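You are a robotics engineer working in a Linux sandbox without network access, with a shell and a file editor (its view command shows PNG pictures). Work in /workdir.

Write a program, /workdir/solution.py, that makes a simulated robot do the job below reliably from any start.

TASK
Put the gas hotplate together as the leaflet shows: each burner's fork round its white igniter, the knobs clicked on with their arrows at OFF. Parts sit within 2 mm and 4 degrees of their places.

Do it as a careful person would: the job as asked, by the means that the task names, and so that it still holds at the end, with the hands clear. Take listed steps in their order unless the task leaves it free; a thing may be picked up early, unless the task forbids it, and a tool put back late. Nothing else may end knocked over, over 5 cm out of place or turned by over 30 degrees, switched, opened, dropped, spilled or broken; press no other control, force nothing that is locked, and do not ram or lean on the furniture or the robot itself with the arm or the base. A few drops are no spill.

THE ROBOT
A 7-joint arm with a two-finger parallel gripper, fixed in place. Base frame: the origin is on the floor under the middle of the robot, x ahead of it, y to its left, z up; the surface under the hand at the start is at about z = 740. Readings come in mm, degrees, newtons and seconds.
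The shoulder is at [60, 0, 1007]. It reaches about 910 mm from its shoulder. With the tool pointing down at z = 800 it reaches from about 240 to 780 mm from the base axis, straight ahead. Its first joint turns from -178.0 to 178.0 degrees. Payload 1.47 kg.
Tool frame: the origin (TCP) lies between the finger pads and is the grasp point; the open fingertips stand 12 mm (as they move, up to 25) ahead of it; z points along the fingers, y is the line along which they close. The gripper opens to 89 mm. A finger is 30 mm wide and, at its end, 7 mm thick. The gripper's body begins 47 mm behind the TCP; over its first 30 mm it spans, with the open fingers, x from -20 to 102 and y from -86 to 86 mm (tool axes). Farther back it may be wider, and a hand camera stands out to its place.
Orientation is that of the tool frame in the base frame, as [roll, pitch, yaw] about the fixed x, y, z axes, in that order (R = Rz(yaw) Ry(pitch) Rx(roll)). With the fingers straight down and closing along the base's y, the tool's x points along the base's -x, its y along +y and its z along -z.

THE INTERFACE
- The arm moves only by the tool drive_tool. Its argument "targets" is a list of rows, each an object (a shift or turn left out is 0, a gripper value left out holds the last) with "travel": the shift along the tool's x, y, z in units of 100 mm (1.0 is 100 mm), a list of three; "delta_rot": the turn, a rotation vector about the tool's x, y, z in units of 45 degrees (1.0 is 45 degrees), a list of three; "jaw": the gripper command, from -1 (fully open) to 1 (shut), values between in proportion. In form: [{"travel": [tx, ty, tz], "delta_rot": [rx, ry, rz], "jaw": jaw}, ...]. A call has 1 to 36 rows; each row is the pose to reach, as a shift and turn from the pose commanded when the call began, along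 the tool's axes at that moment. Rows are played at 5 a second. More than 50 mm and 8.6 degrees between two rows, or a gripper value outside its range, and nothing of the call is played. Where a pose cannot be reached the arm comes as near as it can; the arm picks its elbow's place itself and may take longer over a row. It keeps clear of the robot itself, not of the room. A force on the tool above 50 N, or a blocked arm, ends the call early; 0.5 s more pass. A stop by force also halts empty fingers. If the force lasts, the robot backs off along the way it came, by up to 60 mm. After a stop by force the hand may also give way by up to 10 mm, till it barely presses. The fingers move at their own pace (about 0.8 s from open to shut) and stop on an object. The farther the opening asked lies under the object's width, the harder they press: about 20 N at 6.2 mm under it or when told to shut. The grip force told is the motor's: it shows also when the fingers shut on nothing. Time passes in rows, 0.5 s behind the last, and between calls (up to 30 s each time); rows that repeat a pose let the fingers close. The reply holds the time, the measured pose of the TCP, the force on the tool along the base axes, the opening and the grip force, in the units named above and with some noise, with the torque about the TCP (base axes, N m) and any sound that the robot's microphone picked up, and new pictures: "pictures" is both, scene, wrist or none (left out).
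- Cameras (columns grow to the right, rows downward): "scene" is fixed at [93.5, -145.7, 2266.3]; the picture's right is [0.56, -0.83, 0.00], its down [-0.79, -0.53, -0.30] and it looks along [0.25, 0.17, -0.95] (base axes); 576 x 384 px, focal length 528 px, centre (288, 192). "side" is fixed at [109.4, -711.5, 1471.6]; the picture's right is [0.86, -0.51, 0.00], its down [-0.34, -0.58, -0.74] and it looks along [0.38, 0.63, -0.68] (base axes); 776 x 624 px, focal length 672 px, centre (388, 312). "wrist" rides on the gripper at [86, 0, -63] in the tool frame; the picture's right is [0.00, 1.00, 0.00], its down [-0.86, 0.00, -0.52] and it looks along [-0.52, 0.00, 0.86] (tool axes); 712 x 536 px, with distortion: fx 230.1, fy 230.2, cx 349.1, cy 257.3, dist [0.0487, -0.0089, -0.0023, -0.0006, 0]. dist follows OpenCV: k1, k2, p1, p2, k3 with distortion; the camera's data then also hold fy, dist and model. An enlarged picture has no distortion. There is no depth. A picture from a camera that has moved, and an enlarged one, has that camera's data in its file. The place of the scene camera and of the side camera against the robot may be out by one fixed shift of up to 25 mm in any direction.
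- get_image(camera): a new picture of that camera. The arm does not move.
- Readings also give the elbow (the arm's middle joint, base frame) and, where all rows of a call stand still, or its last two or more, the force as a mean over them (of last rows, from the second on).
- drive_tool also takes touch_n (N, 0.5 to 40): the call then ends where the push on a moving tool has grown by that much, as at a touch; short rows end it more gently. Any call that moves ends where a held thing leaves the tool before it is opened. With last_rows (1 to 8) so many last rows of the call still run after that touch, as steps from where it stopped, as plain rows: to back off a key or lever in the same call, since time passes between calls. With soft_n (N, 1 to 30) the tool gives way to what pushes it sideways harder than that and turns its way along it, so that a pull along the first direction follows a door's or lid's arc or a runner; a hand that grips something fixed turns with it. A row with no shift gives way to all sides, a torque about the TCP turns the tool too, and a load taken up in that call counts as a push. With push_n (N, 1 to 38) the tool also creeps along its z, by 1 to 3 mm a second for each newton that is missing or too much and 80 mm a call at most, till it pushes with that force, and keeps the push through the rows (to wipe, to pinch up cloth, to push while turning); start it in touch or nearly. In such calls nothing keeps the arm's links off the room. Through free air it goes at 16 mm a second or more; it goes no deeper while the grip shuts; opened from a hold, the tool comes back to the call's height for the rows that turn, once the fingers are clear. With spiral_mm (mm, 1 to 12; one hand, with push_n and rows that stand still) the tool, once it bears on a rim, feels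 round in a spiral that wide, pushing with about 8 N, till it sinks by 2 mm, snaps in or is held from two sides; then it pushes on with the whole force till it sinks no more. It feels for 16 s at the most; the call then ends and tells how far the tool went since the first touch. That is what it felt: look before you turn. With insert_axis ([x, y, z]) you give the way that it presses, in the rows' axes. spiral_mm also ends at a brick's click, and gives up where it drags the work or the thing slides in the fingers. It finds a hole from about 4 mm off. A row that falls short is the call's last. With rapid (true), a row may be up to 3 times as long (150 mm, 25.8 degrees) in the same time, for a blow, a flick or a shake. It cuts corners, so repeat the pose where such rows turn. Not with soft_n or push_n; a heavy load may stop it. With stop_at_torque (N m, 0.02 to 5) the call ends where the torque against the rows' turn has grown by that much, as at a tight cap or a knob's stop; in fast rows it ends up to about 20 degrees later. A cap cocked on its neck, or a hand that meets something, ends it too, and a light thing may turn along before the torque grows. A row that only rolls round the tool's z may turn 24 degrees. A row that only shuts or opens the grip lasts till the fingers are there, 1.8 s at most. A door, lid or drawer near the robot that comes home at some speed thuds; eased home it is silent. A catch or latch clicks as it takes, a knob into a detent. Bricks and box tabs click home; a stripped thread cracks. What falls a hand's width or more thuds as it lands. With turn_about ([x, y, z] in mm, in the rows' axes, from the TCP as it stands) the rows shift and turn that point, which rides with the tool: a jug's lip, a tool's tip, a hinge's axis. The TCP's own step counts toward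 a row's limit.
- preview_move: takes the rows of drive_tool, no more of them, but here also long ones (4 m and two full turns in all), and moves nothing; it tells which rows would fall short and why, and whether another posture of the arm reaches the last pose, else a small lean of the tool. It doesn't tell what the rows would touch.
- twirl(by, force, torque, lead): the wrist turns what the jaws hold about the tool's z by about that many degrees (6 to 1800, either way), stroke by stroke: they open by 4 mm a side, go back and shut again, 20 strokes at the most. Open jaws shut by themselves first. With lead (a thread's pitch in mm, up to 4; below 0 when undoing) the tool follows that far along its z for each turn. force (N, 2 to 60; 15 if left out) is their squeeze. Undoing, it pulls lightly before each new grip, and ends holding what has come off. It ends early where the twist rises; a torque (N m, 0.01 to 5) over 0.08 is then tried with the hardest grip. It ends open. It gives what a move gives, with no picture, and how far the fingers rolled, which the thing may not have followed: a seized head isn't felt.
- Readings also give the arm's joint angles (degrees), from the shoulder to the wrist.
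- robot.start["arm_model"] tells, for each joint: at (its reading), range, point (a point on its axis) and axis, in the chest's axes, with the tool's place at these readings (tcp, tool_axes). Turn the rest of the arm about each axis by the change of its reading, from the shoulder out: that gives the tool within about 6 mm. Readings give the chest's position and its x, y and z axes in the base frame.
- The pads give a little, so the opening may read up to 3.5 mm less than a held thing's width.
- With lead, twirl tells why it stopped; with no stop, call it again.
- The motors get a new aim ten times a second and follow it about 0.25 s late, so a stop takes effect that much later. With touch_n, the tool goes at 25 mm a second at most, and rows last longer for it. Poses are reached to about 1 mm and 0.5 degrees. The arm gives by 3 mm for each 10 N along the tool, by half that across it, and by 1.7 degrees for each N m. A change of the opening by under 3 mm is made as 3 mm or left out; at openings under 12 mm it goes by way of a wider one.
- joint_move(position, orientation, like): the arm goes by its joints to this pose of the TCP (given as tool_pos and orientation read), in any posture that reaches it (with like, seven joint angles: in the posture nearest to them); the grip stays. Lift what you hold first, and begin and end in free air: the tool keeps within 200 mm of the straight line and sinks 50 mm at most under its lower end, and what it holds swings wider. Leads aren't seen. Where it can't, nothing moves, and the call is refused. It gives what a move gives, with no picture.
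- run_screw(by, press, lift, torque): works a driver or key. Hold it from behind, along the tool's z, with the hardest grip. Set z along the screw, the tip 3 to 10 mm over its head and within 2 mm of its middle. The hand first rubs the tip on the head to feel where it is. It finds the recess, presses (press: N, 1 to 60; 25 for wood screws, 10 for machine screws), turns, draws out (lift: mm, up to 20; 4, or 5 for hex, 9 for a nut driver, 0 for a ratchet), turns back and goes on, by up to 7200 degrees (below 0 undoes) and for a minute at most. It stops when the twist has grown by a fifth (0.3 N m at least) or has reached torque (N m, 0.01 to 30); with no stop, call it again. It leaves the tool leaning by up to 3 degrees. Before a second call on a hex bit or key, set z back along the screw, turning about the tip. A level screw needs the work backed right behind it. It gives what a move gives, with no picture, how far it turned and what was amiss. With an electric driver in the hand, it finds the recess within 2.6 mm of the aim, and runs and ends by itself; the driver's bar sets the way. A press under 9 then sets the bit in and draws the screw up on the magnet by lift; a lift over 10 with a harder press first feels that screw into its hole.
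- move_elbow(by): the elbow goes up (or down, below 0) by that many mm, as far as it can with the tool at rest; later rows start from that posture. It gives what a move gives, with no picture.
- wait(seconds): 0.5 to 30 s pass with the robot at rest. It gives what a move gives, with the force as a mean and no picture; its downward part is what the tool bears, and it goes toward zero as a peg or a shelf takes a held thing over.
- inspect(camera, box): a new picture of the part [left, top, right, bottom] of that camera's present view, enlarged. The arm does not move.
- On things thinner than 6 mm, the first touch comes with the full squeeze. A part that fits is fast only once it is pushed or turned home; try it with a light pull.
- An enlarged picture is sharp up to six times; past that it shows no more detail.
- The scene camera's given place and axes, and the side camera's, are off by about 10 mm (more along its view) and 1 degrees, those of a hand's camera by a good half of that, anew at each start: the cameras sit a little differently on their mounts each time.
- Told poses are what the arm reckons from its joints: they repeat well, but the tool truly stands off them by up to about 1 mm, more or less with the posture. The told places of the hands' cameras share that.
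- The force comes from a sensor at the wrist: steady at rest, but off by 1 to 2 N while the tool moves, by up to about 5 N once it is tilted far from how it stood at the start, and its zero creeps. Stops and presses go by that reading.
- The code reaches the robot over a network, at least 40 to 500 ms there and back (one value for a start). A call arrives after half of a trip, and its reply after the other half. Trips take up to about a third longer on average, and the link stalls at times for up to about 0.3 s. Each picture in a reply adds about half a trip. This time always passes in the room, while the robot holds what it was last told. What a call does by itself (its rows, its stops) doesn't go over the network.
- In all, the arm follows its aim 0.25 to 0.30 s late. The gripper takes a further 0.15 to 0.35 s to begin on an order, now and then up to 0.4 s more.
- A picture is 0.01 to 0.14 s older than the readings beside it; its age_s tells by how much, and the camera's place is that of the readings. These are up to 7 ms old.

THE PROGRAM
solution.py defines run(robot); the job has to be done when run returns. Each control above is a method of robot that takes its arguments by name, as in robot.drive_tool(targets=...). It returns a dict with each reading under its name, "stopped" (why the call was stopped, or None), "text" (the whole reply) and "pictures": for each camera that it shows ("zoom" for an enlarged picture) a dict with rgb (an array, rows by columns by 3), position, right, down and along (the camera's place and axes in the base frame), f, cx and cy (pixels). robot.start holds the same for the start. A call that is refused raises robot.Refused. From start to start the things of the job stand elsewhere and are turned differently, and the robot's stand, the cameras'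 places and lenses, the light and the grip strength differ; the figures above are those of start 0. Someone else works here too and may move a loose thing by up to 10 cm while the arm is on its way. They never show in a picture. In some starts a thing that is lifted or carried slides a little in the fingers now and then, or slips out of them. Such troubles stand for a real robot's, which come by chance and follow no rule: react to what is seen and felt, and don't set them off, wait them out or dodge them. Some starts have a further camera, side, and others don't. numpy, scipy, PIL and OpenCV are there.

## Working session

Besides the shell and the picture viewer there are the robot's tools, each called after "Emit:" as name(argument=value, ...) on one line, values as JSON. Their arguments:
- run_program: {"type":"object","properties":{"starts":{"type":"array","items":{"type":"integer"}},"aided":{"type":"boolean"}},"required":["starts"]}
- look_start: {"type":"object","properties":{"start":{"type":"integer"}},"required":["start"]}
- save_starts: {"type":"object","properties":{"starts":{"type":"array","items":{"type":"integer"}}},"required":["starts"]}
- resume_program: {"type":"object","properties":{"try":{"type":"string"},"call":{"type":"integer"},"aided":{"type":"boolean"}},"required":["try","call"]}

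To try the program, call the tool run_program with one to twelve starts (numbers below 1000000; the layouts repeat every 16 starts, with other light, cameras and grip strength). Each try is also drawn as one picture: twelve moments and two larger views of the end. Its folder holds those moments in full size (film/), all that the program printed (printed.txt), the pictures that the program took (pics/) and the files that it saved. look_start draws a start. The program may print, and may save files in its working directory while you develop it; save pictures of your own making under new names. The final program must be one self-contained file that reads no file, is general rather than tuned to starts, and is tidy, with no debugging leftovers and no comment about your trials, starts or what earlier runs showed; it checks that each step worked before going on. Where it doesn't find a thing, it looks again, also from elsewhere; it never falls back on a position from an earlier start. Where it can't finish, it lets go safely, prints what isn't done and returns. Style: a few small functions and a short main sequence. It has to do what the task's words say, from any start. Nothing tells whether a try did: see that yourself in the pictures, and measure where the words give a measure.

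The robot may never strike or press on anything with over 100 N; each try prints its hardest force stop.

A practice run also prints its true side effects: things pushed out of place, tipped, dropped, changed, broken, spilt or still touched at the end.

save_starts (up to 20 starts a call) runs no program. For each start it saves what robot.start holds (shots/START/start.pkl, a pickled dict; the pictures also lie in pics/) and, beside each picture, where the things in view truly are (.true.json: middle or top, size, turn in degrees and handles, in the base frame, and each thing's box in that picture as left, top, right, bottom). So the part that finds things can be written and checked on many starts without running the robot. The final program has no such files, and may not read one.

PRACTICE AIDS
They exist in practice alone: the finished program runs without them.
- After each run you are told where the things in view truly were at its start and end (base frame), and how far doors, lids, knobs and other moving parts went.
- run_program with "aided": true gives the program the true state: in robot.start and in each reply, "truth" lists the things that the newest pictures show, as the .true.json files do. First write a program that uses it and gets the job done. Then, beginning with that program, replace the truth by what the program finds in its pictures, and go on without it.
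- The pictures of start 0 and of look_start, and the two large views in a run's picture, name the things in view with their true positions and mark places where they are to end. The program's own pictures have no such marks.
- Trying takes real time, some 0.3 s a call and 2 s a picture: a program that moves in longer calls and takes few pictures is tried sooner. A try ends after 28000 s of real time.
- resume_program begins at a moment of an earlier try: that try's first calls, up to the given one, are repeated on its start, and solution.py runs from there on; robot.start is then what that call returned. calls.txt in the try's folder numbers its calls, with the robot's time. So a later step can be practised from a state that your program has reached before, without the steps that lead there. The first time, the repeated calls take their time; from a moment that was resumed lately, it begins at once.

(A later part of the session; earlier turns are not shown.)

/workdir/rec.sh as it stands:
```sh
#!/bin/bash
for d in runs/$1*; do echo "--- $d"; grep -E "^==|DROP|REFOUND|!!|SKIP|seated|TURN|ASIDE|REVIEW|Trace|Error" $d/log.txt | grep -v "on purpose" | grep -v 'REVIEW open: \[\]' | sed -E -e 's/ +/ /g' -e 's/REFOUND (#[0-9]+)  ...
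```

Emit:
run_program(starts=[249,250,251,252,253,254,255,256,257,258,259,260], aided=true)

```text
start 249: the program ran to its end; ended at 804 s after 559 calls; force stops 0; side effects: none; picture: runs/034_start249/film.png
truly, at the start (base frame, mm): hotplate base middle [445.0, 70.0, 789.0], turned -90.0 degrees; large drip ring middle [352.0, 416.0, 747.0], turned -82.0 degrees; large burner body middle [720.0, 271.0, 756.0], turned -15.0 degrees; large flame ring middle [690.0, 126.0, 748.0], turned -82.0 degrees; black ring cap middle [709.0, -16.0, 747.0], turned -151.0 degrees; inner flame crown middle [440.0, 592.0, 750.0], turned -121.0 degrees; inner burner disc middle [340.0, 660.0, 747.0], turned -62.0 degrees; large grate middle [734.0, 475.0, 774.0], turned -98.0 degrees; small drip ring middle [342.0, -268.0, 747.0], turned -82.0 degrees; small burner body middle [746.0, -226.0, 755.0], turned 145.0 degrees; small flame ring middle [853.0, -227.0, 748.0], turned -143.0 degrees; small burner disc middle [691.0, -417.0, 747.0], turned -90.0 degrees; small grate middle [542.0, -275.0, 774.0], turned -87.0 degrees; red gas knob middle [385.0, -390.0, 754.0], turned -90.0 degrees; red gas knob middle [323.0, -495.0, 754.0], turned 162.0 degrees; red gas knob middle [420.0, -513.0, 754.0], turned 130.0 degrees
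truly, at the end (base frame, mm): hotplate base middle [445.0, 70.0, 789.0], turned -90.0 degrees; large drip ring middle [473.0, 179.0, 807.0], turned -111.0 degrees; large burner body middle [468.0, 180.0, 822.0], turned -90.0 degrees; large flame ring middle [474.0, 180.0, 834.0], turned -72.0 degrees; black ring cap middle [473.0, 180.0, 843.0], turned -121.0 degrees; inner flame crown middle [474.0, 179.0, 836.0], turned -162.0 degrees; inner burner disc middle [473.0, 179.0, 847.0], turned -112.0 degrees; large grate middle [474.0, 180.0, 834.0], turned -180.0 degrees; small drip ring middle [474.0, -55.0, 807.0], turned -51.0 degrees; small burner body middle [468.0, -55.0, 821.0], turned -91.0 degrees; small flame ring middle [474.0, -55.0, 834.0], turned 167.0 degrees; small burner disc middle [473.0, -55.0, 843.0], turned -50.0 degrees; small grate middle [474.0, -55.0, 834.0], turned -90.0 degrees; red gas knob middle [322.0, 230.0, 817.0], turned -90.0 degrees; red gas knob middle [322.0, -55.0, 817.0], turned -90.0 degrees; red gas knob middle [322.0, 130.0, 817.0], turned -90.0 degrees
The hotplate is put together.

start 250: the program ran to its end; ended at 950 s after 592 calls; force stops 0; side effects: none; picture: runs/034_start250/film.png
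truly, at the start (base frame, mm): hotplate base middle [445.0, 70.0, 789.0], turned -90.0 degrees; large drip ring middle [362.0, 451.0, 747.0], turned 104.0 degrees; large burner body middle [721.0, 265.0, 756.0], turned -51.0 degrees; large flame ring middle [711.0, 101.0, 748.0], turned -86.0 degrees; black ring cap middle [698.0, -44.0, 747.0], turned -80.0 degrees; inner flame crown middle [415.0, 654.0, 750.0], turned -40.0 degrees; inner burner disc middle [523.0, 340.0, 747.0], turned 57.0 degrees; large grate middle [698.0, 489.0, 774.0], turned 18.0 degrees; small drip ring middle [352.0, -270.0, 747.0], turned -89.0 degrees; small burner body middle [684.0, -166.0, 755.0], turned -34.0 degrees; small flame ring middle [755.0, -267.0, 748.0], turned 80.0 degrees; small burner disc middle [796.0, -414.0, 747.0], turned -62.0 degrees; small grate middle [561.0, -343.0, 774.0], turned 126.0 degrees; red gas knob middle [311.0, -458.0, 754.0], turned -2.0 degrees; red gas knob middle [286.0, -402.0, 754.0], turned 132.0 degrees; red gas knob middle [405.0, -509.0, 754.0], turned -133.0 degrees
truly, at the end (base frame, mm): hotplate base middle [445.0, 70.0, 789.0], turned -90.0 degrees; large drip ring middle [473.0, 179.0, 807.0], turned 64.0 degrees; large burner body middle [468.0, 180.0, 822.0], turned -90.0 degrees; large flame ring middle [473.0, 180.0, 834.0], turned -67.0 degrees; black ring cap middle [473.0, 181.0, 843.0], turned -52.0 degrees; inner flame crown middle [474.0, 180.0, 836.0], turned -54.0 degrees; inner burner disc middle [473.0, 180.0, 847.0], turned -14.0 degrees; large grate middle [474.0, 180.0, 834.0], turned 0.0 degrees; small drip ring middle [473.0, -54.0, 807.0], turned -60.0 degrees; small burner body middle [468.0, -55.0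, 821.0], turned -90.0 degrees; small flame ring middle [474.0, -55.0, 834.0], turned 70.0 degrees; small burner disc middle [474.0, -54.0, 843.0], turned -83.0 degrees; small grate middle [474.0, -55.0, 834.0], turned -180.0 degrees; red gas knob middle [322.0, -55.0, 817.0], turned -90.0 degrees; red gas knob middle [322.0, 130.0, 817.0], turned -90.0 degrees; red gas knob middle [322.0, 230.0, 817.0], turned -90.0 degrees
Trying again: the arm did not get to its goal: stopped in row 12: the held thing left the tool; the commanded pose is now the measured one
The hotplate is put together.

start 251: the program ran to its end; ended at 1187 s after 833 calls; force stops 0; side effects: none; picture: runs/034_start251/film.png
truly, at the start (base frame, mm): hotplate base middle [446.0, -30.0, 789.0], turned -90.0 degrees; large drip ring middle [310.0, 346.0, 747.0], turned -86.0 degrees; large burner body middle [719.0, 179.0, 756.0], turned -78.0 degrees; large flame ring middle [699.0, 33.0, 748.0], turned -84.0 degrees; black ring cap middle [693.0, -134.0, 747.0], turned -111.0 degrees; inner flame crown middle [300.0, 489.0, 750.0], turned -115.0 degrees; inner burner disc middle [523.0, 254.0, 747.0], turned 71.0 degrees; large grate middle [587.0, 426.0, 774.0], turned 10.0 degrees; small drip ring middle [357.0, -378.0, 747.0], turned -72.0 degrees; small burner body middle [696.0, -260.0, 755.0], turned -95.0 degrees; small flame ring middle [799.0, -424.0, 748.0], turned 83.0 degrees; small burner disc middle [710.0, -396.0, 747.0], turned 162.0 degrees; small grate middle [547.0, -373.0, 774.0], turned 90.0 degrees; red gas knob middle [374.0, -516.0, 754.0], turned 95.0 degrees; red gas knob middle [526.0, -497.0, 754.0], turned 22.0 degrees; red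 gas knob middle [437.0, -567.0, 754.0], turned -127.0 degrees
truly, at the end (base frame, mm): hotplate base middle [446.0, -30.0, 789.0], turned -90.0 degrees; large drip ring middle [474.0, 81.0, 807.0], turned -127.0 degrees; large burner body middle [468.0, 80.0, 822.0], turned -90.0 degrees; large flame ring middle [474.0, 80.0, 834.0], turned -74.0 degrees; black ring cap middle [474.0, 80.0, 843.0], turned -81.0 degrees; inner flame crown middle [474.0, 80.0, 836.0], turned -168.0 degrees; inner burner disc middle [474.0, 80.0, 847.0], turned 9.0 degrees; large grate middle [474.0, 80.0, 834.0], turned 0.0 degrees; small drip ring middle [474.0, -154.0, 807.0], turned -42.0 degrees; small burner body middle [468.0, -155.0, 821.0], turned -91.0 degrees; small flame ring middle [474.0, -155.0, 834.0], turned 85.0 degrees; small burner disc middle [473.0, -155.0, 843.0], turned -158.0 degrees; small grate middle [474.0, -155.0, 834.0], turned 90.0 degrees; red gas knob middle [322.0, 130.0, 817.0], turned -90.0 degrees; red gas knob middle [322.0, -155.0, 817.0], turned -90.0 degrees; red gas knob middle [322.0, 30.0, 817.0], turned -90.0 degrees
Trying again: the arm did not get to its goal: stopped in row 10: the held thing left the tool; the commanded pose is now the measured one
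Trying again: the arm did not get to its goal: stopped in row 13: the held thing left the tool; the commanded pose is now the measured one
The hotplate is put together.

start 252: the program ran to its end; ended at 709 s after 431 calls; force stops 0; side effects: none; picture: runs/034_start252/film.png
truly, at the start (base frame, mm): hotplate base middle [428.0, 57.0, 789.0], turned -87.0 degrees; large drip ring middle [391.0, 428.0, 747.0], turned -70.0 degrees; large burner body middle [693.0, 252.0, 756.0], turned -90.0 degrees; large flame ring middle [692.0, 108.0, 748.0], turned -172.0 degrees; black ring cap middle [673.0, -19.0, 747.0], turned -91.0 degrees; inner flame crown middle [407.0, 588.0, 750.0], turned -172.0 degrees; inner burner disc middle [338.0, 591.0, 747.0], turned -149.0 degrees; large grate middle [680.0, 478.0, 774.0], turned 21.0 degrees; small drip ring middle [392.0, -266.0, 747.0], turned 1.0 degrees; small burner body middle [723.0, -134.0, 755.0], turned 76.0 degrees; small flame ring middle [618.0, -480.0, 748.0], turned 97.0 degrees; small burner disc middle [822.0, -283.0, 747.0], turned 119.0 degrees; small grate middle [625.0, -292.0, 774.0], turned -96.0 degrees; red gas knob middle [276.0, -507.0, 754.0], turned -20.0 degrees; red gas knob middle [354.0, -427.0, 754.0], turned -75.0 degrees; red gas knob middle [431.0, -443.0, 754.0], turned 28.0 degrees
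truly, at the end (base frame, mm): hotplate base middle [428.0, 57.0, 789.0], turned -87.0 degrees; large drip ring middle [449.0, 168.0, 807.0], turned -96.0 degrees; large burner body middle [443.0, 168.0, 822.0], turned -87.0 degrees; large flame ring middle [448.0, 169.0, 834.0], turned -148.0 degrees; black ring cap middle [448.0, 169.0, 843.0], turned -57.0 degrees; inner flame crown middle [449.0, 168.0, 836.0], turned 150.0 degrees; inner burner disc middle [449.0, 168.0, 847.0], turned 174.0 degrees; large grate middle [449.0, 169.0, 834.0], turned 3.0 degrees; small drip ring middle [462.0, -65.0, 807.0], turned 34.0 degrees; small burner body middle [457.0, -67.0, 821.0], turned -87.0 degrees; small flame ring middle [463.0, -67.0, 834.0], turned 149.0 degrees; small burner disc middle [463.0, -67.0, 843.0], turned 75.0 degrees; small grate middle [464.0, -66.0, 834.0], turned -87.0 degrees; red gas knob middle [312.0, -75.0, 817.0], turned -86.0 degrees; red gas knob middle [301.0, 110.0, 817.0], turned -87.0 degrees; red gas knob middle [295.0, 209.0, 817.0], turned -86.0 degrees
The hotplate is put together.

start 253: the program ran to its end; ended at 1087 s after 591 calls; force stops 0; side effects: none; picture: runs/034_start253/film.png
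truly, at the start (base frame, mm): hotplate base middle [473.0, 37.0, 789.0], turned -90.0 degrees; large drip ring middle [454.0, 384.0, 747.0], turned -98.0 degrees; large burner body middle [742.0, 205.0, 756.0], turned -53.0 degrees; large flame ring middle [738.0, 67.0, 748.0], turned -91.0 degrees; black ring cap middle [785.0, -59.0, 747.0], turned 75.0 degrees; inner flame crown middle [313.0, 327.0, 750.0], turned 144.0 degrees; inner burner disc middle [485.0, 543.0, 747.0], turned 45.0 degrees; large grate middle [706.0, 505.0, 774.0], turned -74.0 degrees; small drip ring middle [394.0, -338.0, 747.0], turned -91.0 degrees; small burner body middle [748.0, -177.0, 755.0], turned 83.0 degrees; small flame ring middle [767.0, -264.0, 748.0], turned 2.0 degrees; small burner disc middle [807.0, -403.0, 747.0], turned -60.0 degrees; small grate middle [595.0, -370.0, 774.0], turned -106.0 degrees; red gas knob middle [305.0, -516.0, 754.0], turned 64.0 degrees; red gas knob middle [416.0, -478.0, 754.0], turned 83.0 degrees; red gas knob middle [430.0, -565.0, 754.0], turned -167.0 degrees
truly, at the end (base frame, mm): hotplate base middle [473.0, 37.0, 789.0], turned -90.0 degrees; large drip ring middle [501.0, 147.0, 807.0], turned -118.0 degrees; large burner body middle [495.0, 146.0, 822.0], turned -91.0 degrees; large flame ring middle [501.0, 145.0, 834.0], turned -91.0 degrees; black ring cap middle [501.0, 145.0, 843.0], turned 179.0 degrees; inner flame crown middle [502.0, 147.0, 836.0], turned 103.0 degrees; inner burner disc middle [501.0, 147.0, 847.0], turned 14.0 degrees; large grate middle [501.0, 146.0, 834.0], turned -90.0 degrees; small drip ring middle [500.0, -89.0, 807.0], turned -62.0 degrees; small burner body middle [494.0, -89.0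, 821.0], turned -89.0 degrees; small flame ring middle [500.0, -88.0, 834.0], turned 32.0 degrees; small burner disc middle [500.0, -89.0, 843.0], turned -9.0 degrees; small grate middle [501.0, -88.0, 834.0], turned -90.0 degrees; red gas knob middle [349.0, -88.0, 817.0], turned -90.0 degrees; red gas knob middle [350.0, 197.0, 817.0], turned -90.0 degrees; red gas knob middle [349.0, 97.0, 817.0], turned -90.0 degrees
Trying again: the fingers did not close on the red gas knob
The hotplate is put together.

start 254: the program ran to its end; ended at 743 s after 486 calls; force stops 0; side effects: none; picture: runs/034_start254/film.png
truly, at the start (base frame, mm): hotplate base middle [433.0, 69.0, 789.0], turned -89.0 degrees; large drip ring middle [400.0, 447.0, 747.0], turned -99.0 degrees; large burner body middle [743.0, 239.0, 756.0], turned 92.0 degrees; large flame ring middle [675.0, 115.0, 748.0], turned -97.0 degrees; black ring cap middle [731.0, -9.0, 747.0], turned -88.0 degrees; inner flame crown middle [417.0, 669.0, 750.0], turned 144.0 degrees; inner burner disc middle [381.0, 599.0, 747.0], turned 136.0 degrees; large grate middle [666.0, 525.0, 774.0], turned -167.0 degrees; small drip ring middle [483.0, -473.0, 747.0], turned -179.0 degrees; small burner body middle [709.0, -233.0, 755.0], turned 100.0 degrees; small flame ring middle [718.0, -134.0, 748.0], turned -48.0 degrees; small burner disc middle [642.0, -463.0, 747.0], turned 89.0 degrees; small grate middle [560.0, -300.0, 774.0], turned -92.0 degrees; red gas knob middle [289.0, -485.0, 754.0], turned 12.0 degrees; red gas knob middle [370.0, -297.0, 754.0], turned 77.0 degrees; red gas knob middle [438.0, -323.0, 754.0], turned -112.0 degrees
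truly, at the end (base frame, mm): hotplate base middle [433.0, 69.0, 789.0], turned -89.0 degrees; large drip ring middle [459.0, 180.0, 807.0], turned -129.0 degrees; large burner body middle [453.0, 180.0, 822.0], turned -88.0 degrees; large flame ring middle [459.0, 180.0, 834.0], turned -86.0 degrees; black ring cap middle [459.0, 180.0, 843.0], turned -57.0 degrees; inner flame crown middle [459.0, 180.0, 836.0], turned 92.0 degrees; inner burner disc middle [459.0, 181.0, 847.0], turned 98.0 degrees; large grate middle [460.0, 180.0, 834.0], turned -179.0 degrees; small drip ring middle [463.0, -55.0, 807.0], turned -149.0 degrees; small burner body middle [457.0, -56.0, 821.0], turned -88.0 degrees; small flame ring middle [464.0, -55.0, 834.0], turned -48.0 degrees; small burner disc middle [464.0, -55.0, 843.0], turned 140.0 degrees; small grate middle [464.0, -56.0, 834.0], turned -89.0 degrees; red gas knob middle [312.0, -58.0, 817.0], turned -89.0 degrees; red gas knob middle [307.0, 227.0, 817.0], turned -89.0 degrees; red gas knob middle [308.0, 127.0, 817.0], turned -89.0 degrees
The hotplate is put together.

start 255: the program ran to its end; ended at 1350 s after 767 calls; force stops 0; side effects: none; picture: runs/034_start255/film.png
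truly, at the start (base frame, mm): hotplate base middle [433.0, 81.0, 789.0], turned -90.0 degrees; large drip ring middle [357.0, 452.0, 747.0], turned -83.0 degrees; large burner body middle [710.0, 270.0, 756.0], turned -79.0 degrees; large flame ring middle [672.0, 119.0, 748.0], turned -92.0 degrees; black ring cap middle [748.0, -15.0, 747.0], turned 158.0 degrees; inner flame crown middle [303.0, 616.0, 750.0], turned -149.0 degrees; inner burner disc middle [443.0, 611.0, 747.0], turned -108.0 degrees; large grate middle [600.0, 454.0, 774.0], turned -90.0 degrees; small drip ring middle [350.0, -244.0, 747.0], turned -11.0 degrees; small burner body middle [709.0, -193.0, 755.0], turned -7.0 degrees; small flame ring middle [753.0, -387.0, 748.0], turned -107.0 degrees; small burner disc middle [813.0, -264.0, 747.0], turned -155.0 degrees; small grate middle [542.0, -278.0, 774.0], turned -97.0 degrees; red gas knob middle [335.0, -385.0, 754.0], turned 2.0 degrees; red gas knob middle [418.0, -453.0, 754.0], turned 24.0 degrees; red gas knob middle [478.0, -426.0, 754.0], turned 156.0 degrees
truly, at the end (base frame, mm): hotplate base middle [433.0, 81.0, 789.0], turned -90.0 degrees; large drip ring middle [461.0, 192.0, 807.0], turned -121.0 degrees; large burner body middle [454.0, 190.0, 822.0], turned -89.0 degrees; large flame ring middle [461.0, 191.0, 834.0], turned -75.0 degrees; black ring cap middle [461.0, 192.0, 843.0], turned 167.0 degrees; inner flame crown middle [460.0, 191.0, 836.0], turned 171.0 degrees; inner burner disc middle [460.0, 192.0, 847.0], turned -138.0 degrees; large grate middle [461.0, 191.0, 834.0], turned -90.0 degrees; small drip ring middle [461.0, -44.0, 807.0], turned 19.0 degrees; small burner body middle [455.0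, -44.0, 821.0], turned -90.0 degrees; small flame ring middle [461.0, -44.0, 834.0], turned -48.0 degrees; small burner disc middle [460.0, -44.0, 843.0], turned -175.0 degrees; small grate middle [461.0, -44.0, 834.0], turned -90.0 degrees; red gas knob middle [309.0, 141.0, 817.0], turned -90.0 degrees; red gas knob middle [309.0, -44.0, 817.0], turned -90.0 degrees; red gas knob middle [310.0, 241.0, 817.0], turned -90.0 degrees
Trying again: the fingers met something on their way to the large flame ring
Trying again: the fingers did not close on the black ring cap
Trying again: the arm did not get to its goal: out of reach
The hotplate is put together.

start 256: the program ran to its end; ended at 1009 s after 546 calls; force stops 0; side effects: none; picture: runs/034_start256/film.png
truly, at the start (base frame, mm): hotplate base middle [426.0, 122.0, 789.0], turned 88.0 degrees; large drip ring middle [411.0, 509.0, 747.0], turned 97.0 degrees; large burner body middle [750.0, 301.0, 756.0], turned 108.0 degrees; large flame ring middle [680.0, 170.0, 748.0], turned -90.0 degrees; black ring cap middle [742.0, 43.0, 747.0], turned -101.0 degrees; inner flame crown middle [274.0, 681.0, 750.0], turned -152.0 degrees; inner burner disc middle [365.0, 654.0, 747.0], turned 168.0 degrees; large grate middle [637.0, 587.0, 774.0], turned -175.0 degrees; small drip ring middle [372.0, -210.0, 747.0], turned -86.0 degrees; small burner body middle [797.0, -256.0, 755.0], turned 107.0 degrees; small flame ring middle [655.0, -87.0, 748.0], turned 162.0 degrees; small burner disc middle [637.0, -418.0, 747.0], turned 25.0 degrees; small grate middle [599.0, -252.0, 774.0], turned -91.0 degrees; red gas knob middle [332.0, -419.0, 754.0], turned 69.0 degrees;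 red gas knob middle [371.0, -328.0, 754.0], turned -137.0 degrees; red gas knob middle [463.0, -330.0, 754.0], turned 150.0 degrees
truly, at the end (base frame, mm): hotplate base middle [426.0, 122.0, 789.0], turned 88.0 degrees; large drip ring middle [395.0, 13.0, 807.0], turned 46.0 degrees; large burner body middle [401.0, 13.0, 822.0], turned 88.0 degrees; large flame ring middle [395.0, 13.0, 834.0], turned -105.0 degrees; black ring cap middle [395.0, 14.0, 843.0], turned -113.0 degrees; inner flame crown middle [395.0, 13.0, 836.0], turned 135.0 degrees; inner burner disc middle [394.0, 14.0, 847.0], turned 106.0 degrees; large grate middle [396.0, 13.0, 834.0], turned 88.0 degrees; small drip ring middle [402.0, 248.0, 807.0], turned -21.0 degrees; small burner body middle [409.0, 248.0, 821.0], turned 87.0 degrees; small flame ring middle [403.0, 249.0, 834.0], turned -150.0 degrees; small burner disc middle [403.0, 249.0, 843.0], turned 103.0 degrees; small grate middle [403.0, 248.0, 834.0], turned -92.0 degrees; red gas knob middle [553.0, 243.0, 817.0], turned 88.0 degrees; red gas knob middle [544.0, -42.0, 817.0], turned 88.0 degrees; red gas knob middle [547.0, 58.0, 817.0], turned 88.0 degrees
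Trying again: the large drip ring is not where it should be
The hotplate is put together.

start 257: the program ran to its end; ended at 954 s after 471 calls; force stops 0; side effects: none; picture: runs/034_start257/film.png
truly, at the start (base frame, mm): hotplate base middle [428.0, 54.0, 789.0], turned -89.0 degrees; large drip ring middle [409.0, 417.0, 747.0], turned -94.0 degrees; large burner body middle [698.0, 254.0, 756.0], turned -77.0 degrees; large flame ring middle [723.0, 119.0, 748.0], turned -89.0 degrees; black ring cap middle [734.0, -20.0, 747.0], turned -3.0 degrees; inner flame crown middle [432.0, 553.0, 750.0], turned -74.0 degrees; inner burner disc middle [317.0, 598.0, 747.0], turned 27.0 degrees; large grate middle [701.0, 552.0, 774.0], turned -155.0 degrees; small drip ring middle [337.0, -276.0, 747.0], turned -91.0 degrees; small burner body middle [712.0, -134.0, 755.0], turned -66.0 degrees; small flame ring middle [715.0, -294.0, 748.0], turned -69.0 degrees; small burner disc middle [789.0, -393.0, 747.0], turned -169.0 degrees; small grate middle [539.0, -300.0, 774.0], turned -104.0 degrees; red gas knob middle [338.0, -448.0, 754.0], turned 173.0 degrees; red gas knob middle [476.0, -533.0, 754.0], turned 39.0 degrees; red gas knob middle [399.0, -471.0, 754.0], turned 15.0 degrees
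truly, at the end (base frame, mm): hotplate base middle [428.0, 54.0, 789.0], turned -89.0 degrees; large drip ring middle [455.0, 164.0, 807.0], turned -123.0 degrees; large burner body middle [449.0, 164.0, 822.0], turned -90.0 degrees; large flame ring middle [455.0, 165.0, 834.0], turned -79.0 degrees; black ring cap middle [455.0, 164.0, 843.0], turned 26.0 degrees; inner flame crown middle [455.0, 164.0, 836.0], turned -113.0 degrees; inner burner disc middle [455.0, 165.0, 847.0], turned -22.0 degrees; large grate middle [455.0, 165.0, 834.0], turned -179.0 degrees; small drip ring middle [458.0, -71.0, 807.0], turned -61.0 degrees; small burner body middle [452.0, -71.0, 821.0], turned -89.0 degrees; small flame ring middle [458.0, -71.0, 834.0], turned -59.0 degrees; small burner disc middle [458.0, -72.0, 843.0], turned -179.0 degrees; small grate middle [459.0, -71.0, 834.0], turned -89.0 degrees; red gas knob middle [303.0, 212.0, 817.0], turned -89.0 degrees; red gas knob middle [306.0, -73.0, 817.0], turned -89.0 degrees; red gas knob middle [304.0, 112.0, 817.0], turned -89.0 degrees
The hotplate is put together.

start 258: the program ran to its end; ended at 841 s after 507 calls; force stops 0; side effects: none; picture: runs/034_start258/film.png
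truly, at the start (base frame, mm): hotplate base middle [419.0, 110.0, 789.0], turned -89.0 degrees; large drip ring middle [457.0, 499.0, 747.0], turned -109.0 degrees; large burner body middle [706.0, 320.0, 756.0], turned -87.0 degrees; large flame ring middle [676.0, 198.0, 748.0], turned -98.0 degrees; black ring cap middle [686.0, -33.0, 747.0], turned -158.0 degrees; inner flame crown middle [408.0, 671.0, 750.0], turned -67.0 degrees; inner burner disc middle [301.0, 614.0, 747.0], turned -25.0 degrees; large grate middle [737.0, 534.0, 774.0], turned -121.0 degrees; small drip ring middle [348.0, -218.0, 747.0], turned -81.0 degrees; small burner body middle [723.0, -167.0, 755.0], turned -175.0 degrees; small flame ring middle [727.0, -333.0, 748.0], turned 114.0 degrees; small burner disc middle [515.0, -421.0, 747.0], turned 78.0 degrees; small grate middle [570.0, -232.0, 774.0], turned -87.0 degrees; red gas knob middle [311.0, -341.0, 754.0], turned -103.0 degrees; red gas knob middle [418.0, -437.0, 754.0], turned 29.0 degrees; red gas knob middle [429.0, -347.0, 754.0], turned 104.0 degrees
truly, at the end (base frame, mm): hotplate base middle [419.0, 110.0, 789.0], turned -89.0 degrees; large drip ring middle [444.0, 220.0, 807.0], turned -126.0 degrees; large burner body middle [438.0, 221.0, 822.0], turned -88.0 degrees; large flame ring middle [444.0, 220.0, 834.0], turned -86.0 degrees; black ring cap middle [444.0, 221.0, 843.0], turned -127.0 degrees; inner flame crown middle [445.0, 220.0, 836.0], turned -114.0 degrees; inner burner disc middle [444.0, 220.0, 847.0], turned -63.0 degrees; large grate middle [444.0, 221.0, 834.0], turned -179.0 degrees; small drip ring middle [449.0, -14.0, 807.0], turned -39.0 degrees; small burner body middle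 [444.0, -14.0, 821.0], turned -88.0 degrees; small flame ring middle [450.0, -14.0, 834.0], turned 166.0 degrees; small burner disc middle [450.0, -14.0, 843.0], turned 120.0 degrees; small grate middle [450.0, -14.0, 834.0], turned -89.0 degrees; red gas knob middle [294.0, 167.0, 817.0], turned -88.0 degrees; red gas knob middle [298.0, -18.0, 817.0], turned -89.0 degrees; red gas knob middle [292.0, 267.0, 817.0], turned -89.0 degrees
The hotplate is put together.

start 259: the program ran to its end; ended at 790 s after 440 calls; force stops 0; side effects: none; picture: runs/034_start259/film.png
truly, at the start (base frame, mm): hotplate base middle [436.0, 80.0, 789.0], turned -91.0 degrees; large drip ring middle [375.0, 462.0, 747.0], turned -120.0 degrees; large burner body middle [699.0, 301.0, 756.0], turned -67.0 degrees; large flame ring middle [687.0, 102.0, 748.0], turned -89.0 degrees; black ring cap middle [695.0, -30.0, 747.0], turned -85.0 degrees; inner flame crown middle [431.0, 628.0, 750.0], turned 170.0 degrees; inner burner disc middle [304.0, 662.0, 747.0], turned 22.0 degrees; large grate middle [648.0, 533.0, 774.0], turned -65.0 degrees; small drip ring middle [445.0, -269.0, 747.0], turned -91.0 degrees; small burner body middle [652.0, -290.0, 755.0], turned -97.0 degrees; small flame ring middle [751.0, -386.0, 748.0], turned 16.0 degrees; small burner disc middle [807.0, -119.0, 747.0], turned 161.0 degrees; small grate middle [589.0, -460.0, 774.0], turned -98.0 degrees; red gas knob middle [348.0, -395.0, 754.0], turned 71.0 degrees; red gas knob middle [356.0, -485.0, 754.0], turned 45.0 degrees; red gas knob middle [439.0, -383.0, 754.0], turned -42.0 degrees
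truly, at the end (base frame, mm): hotplate base middle [436.0, 80.0, 789.0], turned -91.0 degrees; large drip ring middle [464.0, 189.0, 807.0], turned -141.0 degrees; large burner body middle [459.0, 190.0, 822.0], turned -92.0 degrees; large flame ring middle [465.0, 190.0, 834.0], turned -70.0 degrees; black ring cap middle [465.0, 190.0, 843.0], turned -57.0 degrees; inner flame crown middle [466.0, 190.0, 836.0], turned 139.0 degrees; inner burner disc middle [466.0, 190.0, 847.0], turned -20.0 degrees; large grate middle [466.0, 190.0, 834.0], turned -91.0 degrees; small drip ring middle [461.0, -45.0, 807.0], turned -62.0 degrees; small burner body middle [455.0, -45.0, 821.0], turned -91.0 degrees; small flame ring middle [462.0, -45.0, 834.0], turned 65.0 degrees; small burner disc middle [461.0, -46.0, 843.0], turned 149.0 degrees; small grate middle [462.0, -46.0, 834.0], turned -91.0 degrees; red gas knob middle [313.0, 142.0, 817.0], turned -91.0 degrees; red gas knob middle [310.0, -43.0, 817.0], turned -91.0 degrees; red gas knob middle [315.0, 242.0, 817.0], turned -91.0 degrees
The hotplate is put together.

start 260: the program ran to its end; ended at 770 s after 493 calls; force stops 1, the hardest at 50 N; side effects: none; picture: runs/034_start260/film.png
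truly, at the start (base frame, mm): hotplate base middle [439.0, 85.0, 789.0], turned -91.0 degrees; large drip ring middle [378.0, 445.0, 747.0], turned -77.0 degrees; large burner body middle [694.0, 253.0, 756.0], turned -65.0 degrees; large flame ring middle [701.0, 114.0, 748.0], turned -87.0 degrees; black ring cap middle [720.0, -60.0, 747.0], turned 88.0 degrees; inner flame crown middle [422.0, 663.0, 750.0], turned 89.0 degrees; inner burner disc middle [393.0, 590.0, 747.0], turned -91.0 degrees; large grate middle [672.0, 486.0, 774.0], turned -133.0 degrees; small drip ring middle [364.0, -250.0, 747.0], turned -108.0 degrees; small burner body middle [722.0, -280.0, 755.0], turned -34.0 degrees; small flame ring middle [804.0, -185.0, 748.0], turned -61.0 degrees; small burner disc middle [710.0, -411.0, 747.0], turned -5.0 degrees; small grate middle [558.0, -265.0, 774.0], turned -97.0 degrees; red gas knob middle [350.0, -389.0, 754.0], turned -178.0 degrees; red gas knob middle [377.0, -516.0, 754.0], turned 49.0 degrees; red gas knob middle [456.0, -444.0, 754.0], turned -26.0 degrees
truly, at the end (base frame, mm): hotplate base middle [440.0, 85.0, 789.0], turned -91.0 degrees; large drip ring middle [468.0, 194.0, 807.0], turned -98.0 degrees; large burner body middle [462.0, 195.0, 822.0], turned -90.0 degrees; large flame ring middle [469.0, 195.0, 834.0], turned -77.0 degrees; black ring cap middle [469.0, 194.0, 843.0], turned 117.0 degrees; inner flame crown middle [468.0, 195.0, 836.0], turned 37.0 degrees; inner burner disc middle [468.0, 196.0, 847.0], turned -122.0 degrees; large grate middle [469.0, 195.0, 834.0], turned 180.0 degrees; small drip ring middle [466.0, -40.0, 807.0], turned -70.0 degrees; small burner body middle [460.0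, -41.0, 821.0], turned -90.0 degrees; small flame ring middle [467.0, -41.0, 834.0], turned -91.0 degrees; small burner disc middle [466.0, -41.0, 843.0], turned -15.0 degrees; small grate middle [466.0, -41.0, 834.0], turned -91.0 degrees; red gas knob middle [318.0, 246.0, 817.0], turned -91.0 degrees; red gas knob middle [315.0, -39.0, 817.0], turned -91.0 degrees; red gas knob middle [317.0, 146.0, 817.0], turned -90.0 degrees
The hotplate is put together.
```

```bash
cd /workdir && export OMP_NUM_THREADS=1 OPENBLAS_NUM_THREADS=1; ./rec.sh 034 400; python t48.py 034; python t49.py 034 | head -12
```

```text
--- runs/034_start249

 small burner disc BAD [ 1.4 -0.7 -0. -0.4 -0.5 0. ] OK R[inner burner disc]
--- runs/034_start250

 inner flame crown!! travel @ 12 slip F#59(436,477,740) [-0.1 0.1 0.8] tilt 0/0 R[inner flame crown] OK
 small burner disc OK R[inner burner disc]
--- runs/034_start251

 inner flame crown!! travel @ 10 slip F#69(352,362,740) [0.3 0.3 0.9] tilt 0/0 R[inner flame crown] OK
 small burner disc BAD [ 1.1 -0.7 -0. -0.3 -0.3 0. ] OK R[inner burner disc]
 red gas knob!! travel @ 13 slip F#330(361,-300,740) [1. 0.3 0. ] tilt 0/0 R[red gas knob] OK
--- runs/034_start252

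 small burner disc BAD [ 0.9 -0.9 -0. 0.4 -0.4 -0. ] OK
--- runs/034_start253

 black ring cap BAD [ 1.1 0.9 -0. 0. -0.2 -0. ] OK
 red gas knob!! pick_up the fingers did not close on knob F#206(378,-571,740) [-0.2 0.2 -0. ] tilt 0/0 R[red gas knob] OK
--- runs/034_start254

--- runs/034_start255

 large flame ring!! pick_up the fingers met something on their way to ring F#78(661,67,740) [ 0. -0.6 0.9] tilt 0/0 R[large flame ring] OK
 inner burner disc BAD [ 1.1 1.6 0. 0.2 -0.5 -0. ] OK
 black ring cap BAD [ 1.1 1. -0. 0.1 -0.1 -0. ] BAD [ 1.5 -0.2 -0. 0. -0.2 -0. ]!! pick_up the fingers did not close on cap F#190(460,191,836) [-0.1 -0.5 0.9] tilt 0/0 R[black ring cap]
 small burner disc BAD [ 1.2 0.7 -0. 0.2 -0.5 -0. ] OK
 large grate!! travel out of reach A tool 4 roll 94 part lean 2 drop 0!! travel out of reach F#296(609,451,740) [ 0.3 -1.3 0.2] tilt 0/0 R[large grate] OK
--- runs/034_start256

 large drip ring!! best_fit is not where it should be F#39(326,480,739) [-1.3 -0.4 -0.3] tilt 0/0 R[large drip ring] OK
 small burner disc OK R[inner burner disc]
--- runs/034_start257

--- runs/034_start258

 inner burner disc BAD [ 0.8 1.1 0. 0.2 -0.3 -0. ] OK
 small burner disc OK R[inner burner disc]
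--- runs/034_start259

 small burner disc BAD [ 1.4 0.2 0. 0.2 -0.6 -0. ] OK
--- runs/034_start260

 inner flame crown BAD [1.3 0.5 0. 0.4 0.1 0. ] OK
 inner burner disc BAD [ 0.7 1.1 0. -0. -0.4 0. ] OK
034_start249 yaw  0.05 [-0.1  0.4 -0.1  0.6]  worst 1.5 inner flame crown, 1.2 small burner body
034_start250 yaw  0.08 [-0.5  0.  -0.5  0.4]  worst 1.6 small burner disc, 1.2 small burner body
034_start251 yaw -0.04 [-0.5  0.8 -0.5  0.6]  worst 1.3 large drip ring, 1.3 small drip ring
034_start252 yaw  0.16 [-0.7 -0.8 -0.7 -0.1]  worst 1.3 small drip ring, 1.3 small grate
034_start253 yaw -0.07 [ 0.1  0.2  0.1 -0.1]  worst 1.8 large flame ring, 1.8 black ring cap
034_start254 yaw -0.03 [-0.2  0.3 -0.2  0.2]  worst 1.5 large grate, 1.5 inner burner disc
034_start255 yaw  0.06 [-0.3 -0.1 -0.3  0.2]  worst 1.4 inner burner disc, 1.4 large drip ring
034_start256 yaw -0.04 [0.1 0.9 0.1 0.8]  worst 1.4 small flame ring, 1.4 small burner disc
034_start257 yaw  0.03 [-0.1 -0.  -0.1  0.1]  worst 1.9 small grate, 1.3 small burner disc
034_start258 yaw  0.21 [-0.6 -0.3 -0.6  0.6]  worst 1.2 small burner body, 1.1 inner flame crown
034_start259 yaw  0.01 [-0.4 -0.2 -0.4 -0.2]  worst 1.1 large drip ring, 1.1 large grate
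034_start260 yaw -0.05 [-0.1  0.1 -0.1 -0.1]  worst 1.5 inner burner disc, 1.1 small flame ring
large drip ring      meas-true mean [-0.23 -0.17] sd [0.24 0.32]  belief mean [-0.15 -0.03] rms 0.80 true rms 0.86
small drip ring      meas-true mean [0.16 0.11] sd [0.36 0.42]  belief mean [-0.22  0.43] rms 0.70 true rms 0.89
large burner body    meas-true mean [-0.12 -0.24] sd [0.52 0.63]  belief mean [-0.16  0.12] rms 0.47 true rms 0.80
small burner body    meas-true mean [-0.17 -0.61] sd [0.54 0.73]  belief mean [-0.06 -0.08] rms 0.51 true rms 0.92
inner flame crown    meas-true mean [-0.15 -0.19] sd [0.55 0.61]  belief mean [-0.16  0.36] rms 0.89 true rms 0.96
large flame ring     meas-true mean [-0.24  0.2 ] sd [0.7  0.42]  belief mean [-0.34  0.51] rms 0.84 true rms 0.89
small flame ring     meas-true mean [-0.02 -0.15] sd [0.45 0.35]  belief mean [0.02 0.58] rms 0.84 true rms 1.08
inner burner disc    meas-true mean [ 0.18 -0.11] sd [0.41 0.39]  belief mean [-0.08  0.2 ] rms 0.87 true rms 1.06
black ring cap       meas-true mean [-0.02  0.19] sd [0.39 0.3 ]  belief mean [-0.12  0.41] rms 0.76 true rms 0.97
small burner disc    meas-true mean [-0.02 -0.15] sd [0.33 0.38]  belief mean [0.2  0.16] rms 0.61 true rms 0.97
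large grate          meas-true mean [-0.05  0.05] sd [0.23 0.22]  belief mean [-0.31  0.61] rms 0.97 true rms 1.02
small grate          meas-true mean [ 0.06 -0.1 ] sd [0.33 0.33]  belief mean [0.12 0.8 ] rms 1.04 true rms 1.17
```

```bash
cd /workdir && grep -n -A60 "^== large flame ring" runs/034_start253/log.txt | grep -E "==|fit|seated|down|anchor" | cut -c1-150 | head -12; echo ...; grep -n -A70 "^== black ring cap" runs/034_start253/log.txt | grep -E "==|fit|seated|down|anchor|put_on|pick_up" | cut -c1-190 | head -34; grep "review black ring cap" runs/034_start253/log.txt; grep ^base runs/034_start253/log.txt; echo; grep -B14 -A8 "!! travel" runs/034_start255/log.txt | cut -c1-330
```

```text
112:== large flame ring
115-  fit measure  #50 q0.59 s3 d[2.4 0.7 0.1 0.  0.  0. ] ERR [ 0.4 -0.3  0.9] tilt 0/0 [738.4  66.7 740.4]
120-  fit measure_load  #51 q0.61 s4 d[ 0.   0.5  0.  -0.1 -0.1 -0. ] ERR [0.3 0.7 0.3] tilt 0/0 [501.3 146.7 864.8]
123-  down [ 0.3  0.7  1.2 -0.2 -0.1 -0.5]
127-  anchor q0.82 [ 0.4 -0.1 -0.4  0. ]
128-  fit put_on  #52 q0.67 s2 d[ 0.9  0.6  0.7 -0.4 -0.8  0. ] ERR [0.5 0.2 1. ] tilt 1/0 [501.6 147.2 826.5]
129-  seated True [ 0.9  0.6  0.7 -0.4 -0.8  0. ]
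130-== small flame ring
133-  fit measure  #57 q0.64 s3 d[ 1.   0.5 -0.4 -0.  -0.  -0. ] ERR [0.  0.5 0.5] tilt 0/0 [ 767.  -263.5  740. ]
138-  fit measure_load  #58 q0.70 s4 d[-0.4 -0.  -0.1  0.1  0.3  0. ] ERR [-0.4  0.3 -0.5] tilt 0/0 [499.7 -88.6 854. ]
141-  down [ 1.2 -0.3 -1.   0.2 -0.   0.2]
145-  anchor q0.82 [ 0.2 -0.  -0.7  0. ]
...
171:== black ring cap
174-  fit measure  #81 q0.80 s3 d[ 2.6 -1.2 -0.  -0.   0.   0. ] ERR [-0.4 -0.2  0.4] tilt 0/0 [784.6 -59.2 740.4]
175-   . pick_up 2  None ok [744.2, -59.7, 798.3] e [ 0.8 -0.5  0.7] F [-0.4, 0.3, 0.1] w 29.6 G 0.1 J [ 0 56 -9 61  9 64 81]   t 373.1
176-   . pick_up 9 {'touch_n': 5} None ok [743.7, -59.2, 773.3] e [ 0.3  0.  -0.3] F [-0.2, 0.6, -0.3] w 29.6 G 0.1 J [ 0 57 -9 63  9 60 81]   t 375.7
177-   . pick_up 3  0 ok [743.5, -59.0, 772.9] e [-0.   0.2 -0.6] F [-1.2, 0.4, 0.1] w 18.9 G 27.7 J [ 0 57 -9 63  9 60 81]   t 377.6
179-  fit measure_load  #82 q0.77 s4 d[ 0.2 -0.3  0.2 -0.2  0.   0. ] ERR [0.1 0.4 0.4] tilt 0/0 [501.2 147.4 871.4]
182-  down [-0.3 -0.1 -1.3 -0.1  0.2 -0.3]
186-  anchor q0.81 [ 0.3 -0.1 -0.7 -0. ]
187-  fit put_on  #83 q0.73 s2 d[ 1.2  0.7  0.4 -0.5 -0.2 -0. ] ERR [-0.2  0.7  1.3] tilt 0/0 [499.9 147.7 837.3]
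189-  anchor q0.81 [ 0.   0.3 -0.6 -0. ]
191-  anchor q0.87 [-0.1 -0.2 -0.7  0.1]
192-  fit put_on  #93 q0.76 s2 d[ 1.1  0.9 -0.2  0.  -0.2 -0. ] ERR [-0.3  0.5  0.7] tilt 0/0 [499.7 147.5 836.7]
193-  seated False [ 1.1  0.9 -0.   0.  -0.2 -0. ]
196-  fit measure  #98 q0.71 s3 d[ 0.   0.  -0.2 -0.   0.  -0. ] ERR [-0.3  0.5  0.7] tilt 0/0 [499.7 147.5 836.7]
197-   . pick_up 2  None ok [461.2, 161.5, 894.1] e [ 0.1 -0.1  0.1] F [-0.1, 0.2, -0.2] w 29.6 G 0.0 J [ 12  -2   9 132   1  50 -48]   t 420.7
198-   . pick_up 9 {'touch_n': 5} None ok [461.2, 161.7, 871.4] e [0.2 0.  1.4] F [-0.4, 0.2, 2.3] w 29.6 G 0.0 J [ 12   1   9 133   0  46 -48]   t 423.3
199-   . pick_up 3  0 ok [461.5, 161.5, 871.5] e [ 0.4 -0.2  1.2] F [0.6, -0.3, 2.6] w 18.4 G 28.2 J [ 12   1   9 133   0  46 -48]   t 425.1
200-   . put_on 2 {'touch_n': 8} None ok [461.1, 160.7, 871.2] e [-0.9 -0.2 -0.2] F [-0.9, 1.7, 2.2] w 18.4 G 27.4 J [ 12   1   9 133   0  46 -48]   t 426.3
204-  anchor q0.79 [ 0.2 -0.1 -0.5 -0. ]
205-  fit put_on  #99 q0.72 s2 d[-0.9  0.   0.3 -0.5  0.  -0. ] ERR [-0.2  0.7  1.2] tilt 0/0 [500.9 145.7 837.2]
206-  seated True [-0.9  0.   0.3 -0.5  0.  -0. ]
207-== small burner disc
210-  fit measure  #104 q0.93 s3 d[ 3.4 -3.1 -0.4  0.  -0.   0. ] ERR [ 0.4 -0.1  0. ] tilt 0/0 [ 807.4 -403.1  740. ]
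211-   . pick_up 2  None ok [801.8, -400.5, 794.3] e [ 0.6  0.3 -0.1] F [-0.2, 0.1, -0.3] w 67.5 G 0.1 J [-27  73  -4  45  19  25 -22]   t 447.6
212-   . pick_up 8 {'touch_n': 5} None ok [801.1, -400.8, 769.6] e [-0.1  0.  -0.8] F [0.2, 0.3, -0.3] w 67.5 G 0.1 J [-27  77  -3  43  19  24 -22]   t 450.1
213-   . pick_up 3  0 ok [801.2, -400.7, 770.1] e [ 0.   0.1 -0.1] F [0.1, 0.3, -0.7] w 57.6 G 27.8 J [-27  77  -4  43  19  24 -22]   t 452.1
217-  fit measure  #105 q0.95 s4 d[-0.8 -0.5 -1.5 -0.  -0.  -0. ] ERR [-0.4  0.4  0.9] tilt 0/0 [ 724.5 -388.6  740.9]
220-  fit measure  #106 q0.95 s3 d[ 0.2  0.1 -0.9 -0.  -0.   0. ] ERR [-0.3  0.5 -0. ] tilt 0/0 [ 724.7 -388.5  740. ]
221-   . pick_up 2  None ok [723.9, -388.1, 793.8] e [-0.1 -0.2 -0.3] F [-0.2, 0.6, -0.3] w 68.0 G 0.1 J [-22  57 -13  70  18  29 -10]   t 464.1
222-   . pick_up 8 {'touch_n': 5} None ok [723.8, -388.2, 769.6] e [-0.2 -0.2 -0.5] F [0.0, 0.4, -0.1] w 68.0 G 0.0 J [-22  60 -12  69  18  27 -10]   t 466.6
223-   . pick_up 3  0 ok [723.8, -388.3, 770.0] e [-0.1 -0.3  0. ] F [-0.4, 0.5, 0.1] w 57.6 G 27.8 J [-22  60 -12  69  18  27 -10]   t 469.1
225-  fit measure_load  #107 q0.78 s4 d[-0.2 -0.   0.   0.   0.2  0. ] ERR [-0.4  0.2 -0.6] tilt 0/0 [498.6 -88.8 860.4]
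228-  down [-0.6 -0.7 -1.1 -0.1 -0.2  0.1]
232-  anchor q0.81 [ 0.1 -0.1 -0.8  0. ]
  fit review black ring cap #123 q0.72 s2 d[ 0.  -0.  -0.1  0.   0.1 -0. ] ERR [-0.2  0.7  1.2] tilt 0/0 [500.9 145.7 837.2]
  fit review black ring cap #227 q0.63 s2 d[ 0.   0.  -0.3  0.1 -0.2 -0. ] ERR [-0.2  0.7  0.9] tilt 0/0 [500.9 145.7 836.9]
  fit review black ring cap #296 q0.63 s2 d[ 0.  -0.1 -0.1  0.  -0.1  0. ] ERR [-0.1  0.7  0.8] tilt 0/0 [500.9 145.7 836.8]
base [500.7 146.6 800.4  -0.    0.  -90.2] [ 1.   6.5 -1.6 -0.2  0.3  0.6]

   . travel 7  89 ok [435.5, -41.7, 974.0] e [ 0.6 -0.4  0.2] F [0.8, 0.2, -0.6] w 88.8 G 0.0 J [ -9 -18   3 134   1  64  -1]   t 862.8
  anchor q0.82 [ 0.1  0.2 -0.4  0. ]
  fit review small burner disc #274 q0.87 s2 d[-0.  -0.  -0.4  0.  -0.  -0. ] ERR [-0.3 -0.   0.4] tilt 1/0 [459.8 -44.  836.4]
  REVIEW open: []
== large grate
  plan tilt 12 roll -38 -> -24 cost 28 {'lifted': True}
   . travel 25  17 ok [639.4, 453.8, 878.2] e [ 0.6 -0.2 -0.9] F [0.3, 0.0, -0.6] w 16.8 G 0.0 J [ 33  56  16  51 -23  66  49]   t 872.2
  fit measure  #279 q0.86 s3 d[-0.5 -0.7 -0.  -0.  -0.   0.1] ERR [-0.5 -0.7  0.1] tilt 0/0 yaw 0.1 [599.5 453.3 740.3]
   . pick_up 2  None ok [638.6, 453.0, 842.4] e [ 0.3 -0.4 -0.6] F [0.3, -0.1, -0.5] w 16.8 G 0.0 J [ 32  57  15  55 -24  62  50]   t 874.3
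   . pick_up 8 {'touch_n': 5} None ok [638.7, 452.9, 818.3] e [ 0.4 -0.5 -0.7] F [0.3, 0.1, -0.4] w 16.8 G 0.1 J [ 32  59  15  56 -24  59  51]   t 876.7
   . pick_up 3  0 ok [638.9, 452.8, 818.6] e [ 0.5 -0.5 -0.2] F [0.7, -0.3, -0.1] w 6.9 G 24.4 J [ 32  59  15  56 -24  59  50]   t 878.5
   . lift_clear 5  None ok [639.1, 453.6, 863.7] e [ 0.6  0.5 -0.1] F [0.5, 0.2, -7.1] w 6.9 G 24.8 J [ 33  56  15  53 -23  64  49]   t 880.3
  fit measure_load  #280 q0.81 s4 d[-1.6 -0.   4.   0.4 12.9  0.2] ERR [-0.5 -0.5  0.8] tilt 13/13 yaw 0.1 [614.3 453.5 774.9]
   . travel 22  None NO [638.6, 452.9, 968.6] e [155.  261.9 -31.4] F [0.1, -0.1, -7.2] w 6.9 G 25.5 J [ 38  63  13  22 -20  86  43]  {'out of reach, approached as far as the arm can': 'row 5 (row 5: the arm is stretched; short by 12.0 mm and 0.0 degrees)'} t 885.3
!! travel the arm did not get to its goal: out of reach
  ASIDE [375.9 551.9 823.5] tool 4 roll 94 part lean 2 drop 0
   . travel 28  None NO [637.4, 452.7, 973.5] e [261.5 -99.2  50. ] F [0.5, 0.1, -7.1] w 6.9 G 25.0 J [ 38  64  12  20 -19  87  42]  {'out of reach, approached as far as the arm can': 'row 1 (row 1: the arm is stretched; short by 20.0 mm and 0.0 degrees)'} t 887.6
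!! travel the arm did not get to its goal: out of reach
   . put_down 36 {'touch_n': 4} None ok [637.4, 451.8, 866.1] e [ 0.  -0.9  0.1] F [0.3, 0.0, -6.8] w 6.9 G 24.7 J [ 36  55   9  53 -17  64  47]   t 895.7
   . put_down 31 {'touch_n': 4} None NO [637.0, 452.3, 862.3] e [-0.4 -0.4 88.8] F [0.3, 0.2, -6.6] w 6.9 G 24.8 J [ 36  56   9  54 -17  63  47] @ 4 TOUCH  t 897.3
   . let_go 3  14 ok [636.9, 452.2, 863.3] e [-0.1 -0.1  1. ] F [0.2, 0.2, -0.5] w 13.5 G 0.0 J [ 36  55   9  55 -17  62  47]   t 899.1
   . let_go 7  None ok [636.4, 451.7, 923.2] e [-0.6 -0.8  0.9] F [0.4, 0.0, -0.6] w 13.5 G 0.1 J [ 37  54   9  46 -16  72  45]   t 901.3
   . travel 18  None ok [390.2, 258.1, 1066.7] e [-0.3 -1.1 -0.3] F [0.4, 0.1, -0.6] w 13.5 G 0.2 J [ 30 -19  10 122  -5  68  41]   t 905.8
  untwist [ 34. -11.   4. 113.   1.  79.  -1.] None
   . travel 15  89 ok [421.3, 191.0, 971.1] e [ 0.9 -0.   0.7] F [0.5, 0.3, -0.6] w 88.8 G 0.1 J [ 23 -12   5 129   1  63  59]   t 912.5
   . travel 17  89 ok [420.1, -44.1, 970.8] e [-0.1 -0.1  0.5] F [0.7, 0.5, -0.7] w 88.8 G 0.0 J [ 21 -23 -25 137 -10  64 -51]   t 919.5
```

```bash
cd /workdir && grep -h press_home runs/034_start260/log.txt | cut -c1-300; grep -h "press_home" runs/03[0-4]*/log.txt | grep -o "F \[[^]]*\]" | awk -F'[][, ]+' '{print int($4)}' | sort -n | uniq -c | tr '\n' ';'; echo; grep -h "press_home" runs/03[0-4]*/log.txt | grep -o "touch_n': [0-9]*" | sort | uniq -c
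```

```text
   . press_home 12 {'touch_n': 30} None NO [317.5, 246.3, 842.8] e [ 0.9 -0.2 22.7] F [-0.9, -0.7, 0.5] w 11.9 G 28.1 J [ 18 -11  27 150   7  39  40] @ 8 TOUCH {'heard': 'snap'} t 610.2
   . press_home 13 {'touch_n': 30} None NO [316.5, 145.9, 842.5] e [-0.1 -0.6 22.6] F [1.8, -0.3, -3.1] w 11.9 G 27.7 J [ -4 -27  37 161  23  44  13] @ 7 TOUCH {'heard': 'snap'} t 653.8
   . press_home 13 {'touch_n': 30} None NO [316.3, -39.1, 842.6] e [-0.1 -0.6 22.4] F [-0.7, -0.2, 2.3] w 11.9 G 28.0 J [ -5 -31  -4 168  -3  44  -6] @ 8 TOUCH {'heard': 'snap'} t 710.3
      1 -7;      4 -6;      1 -5;      7 -3;     13 -2;     13 -1;     42 0;     14 1;     11 2;      4 3;      1 4;      1 5;      1 6;      1 7;
    107 touch_n': 30
      7 touch_n': 40
```

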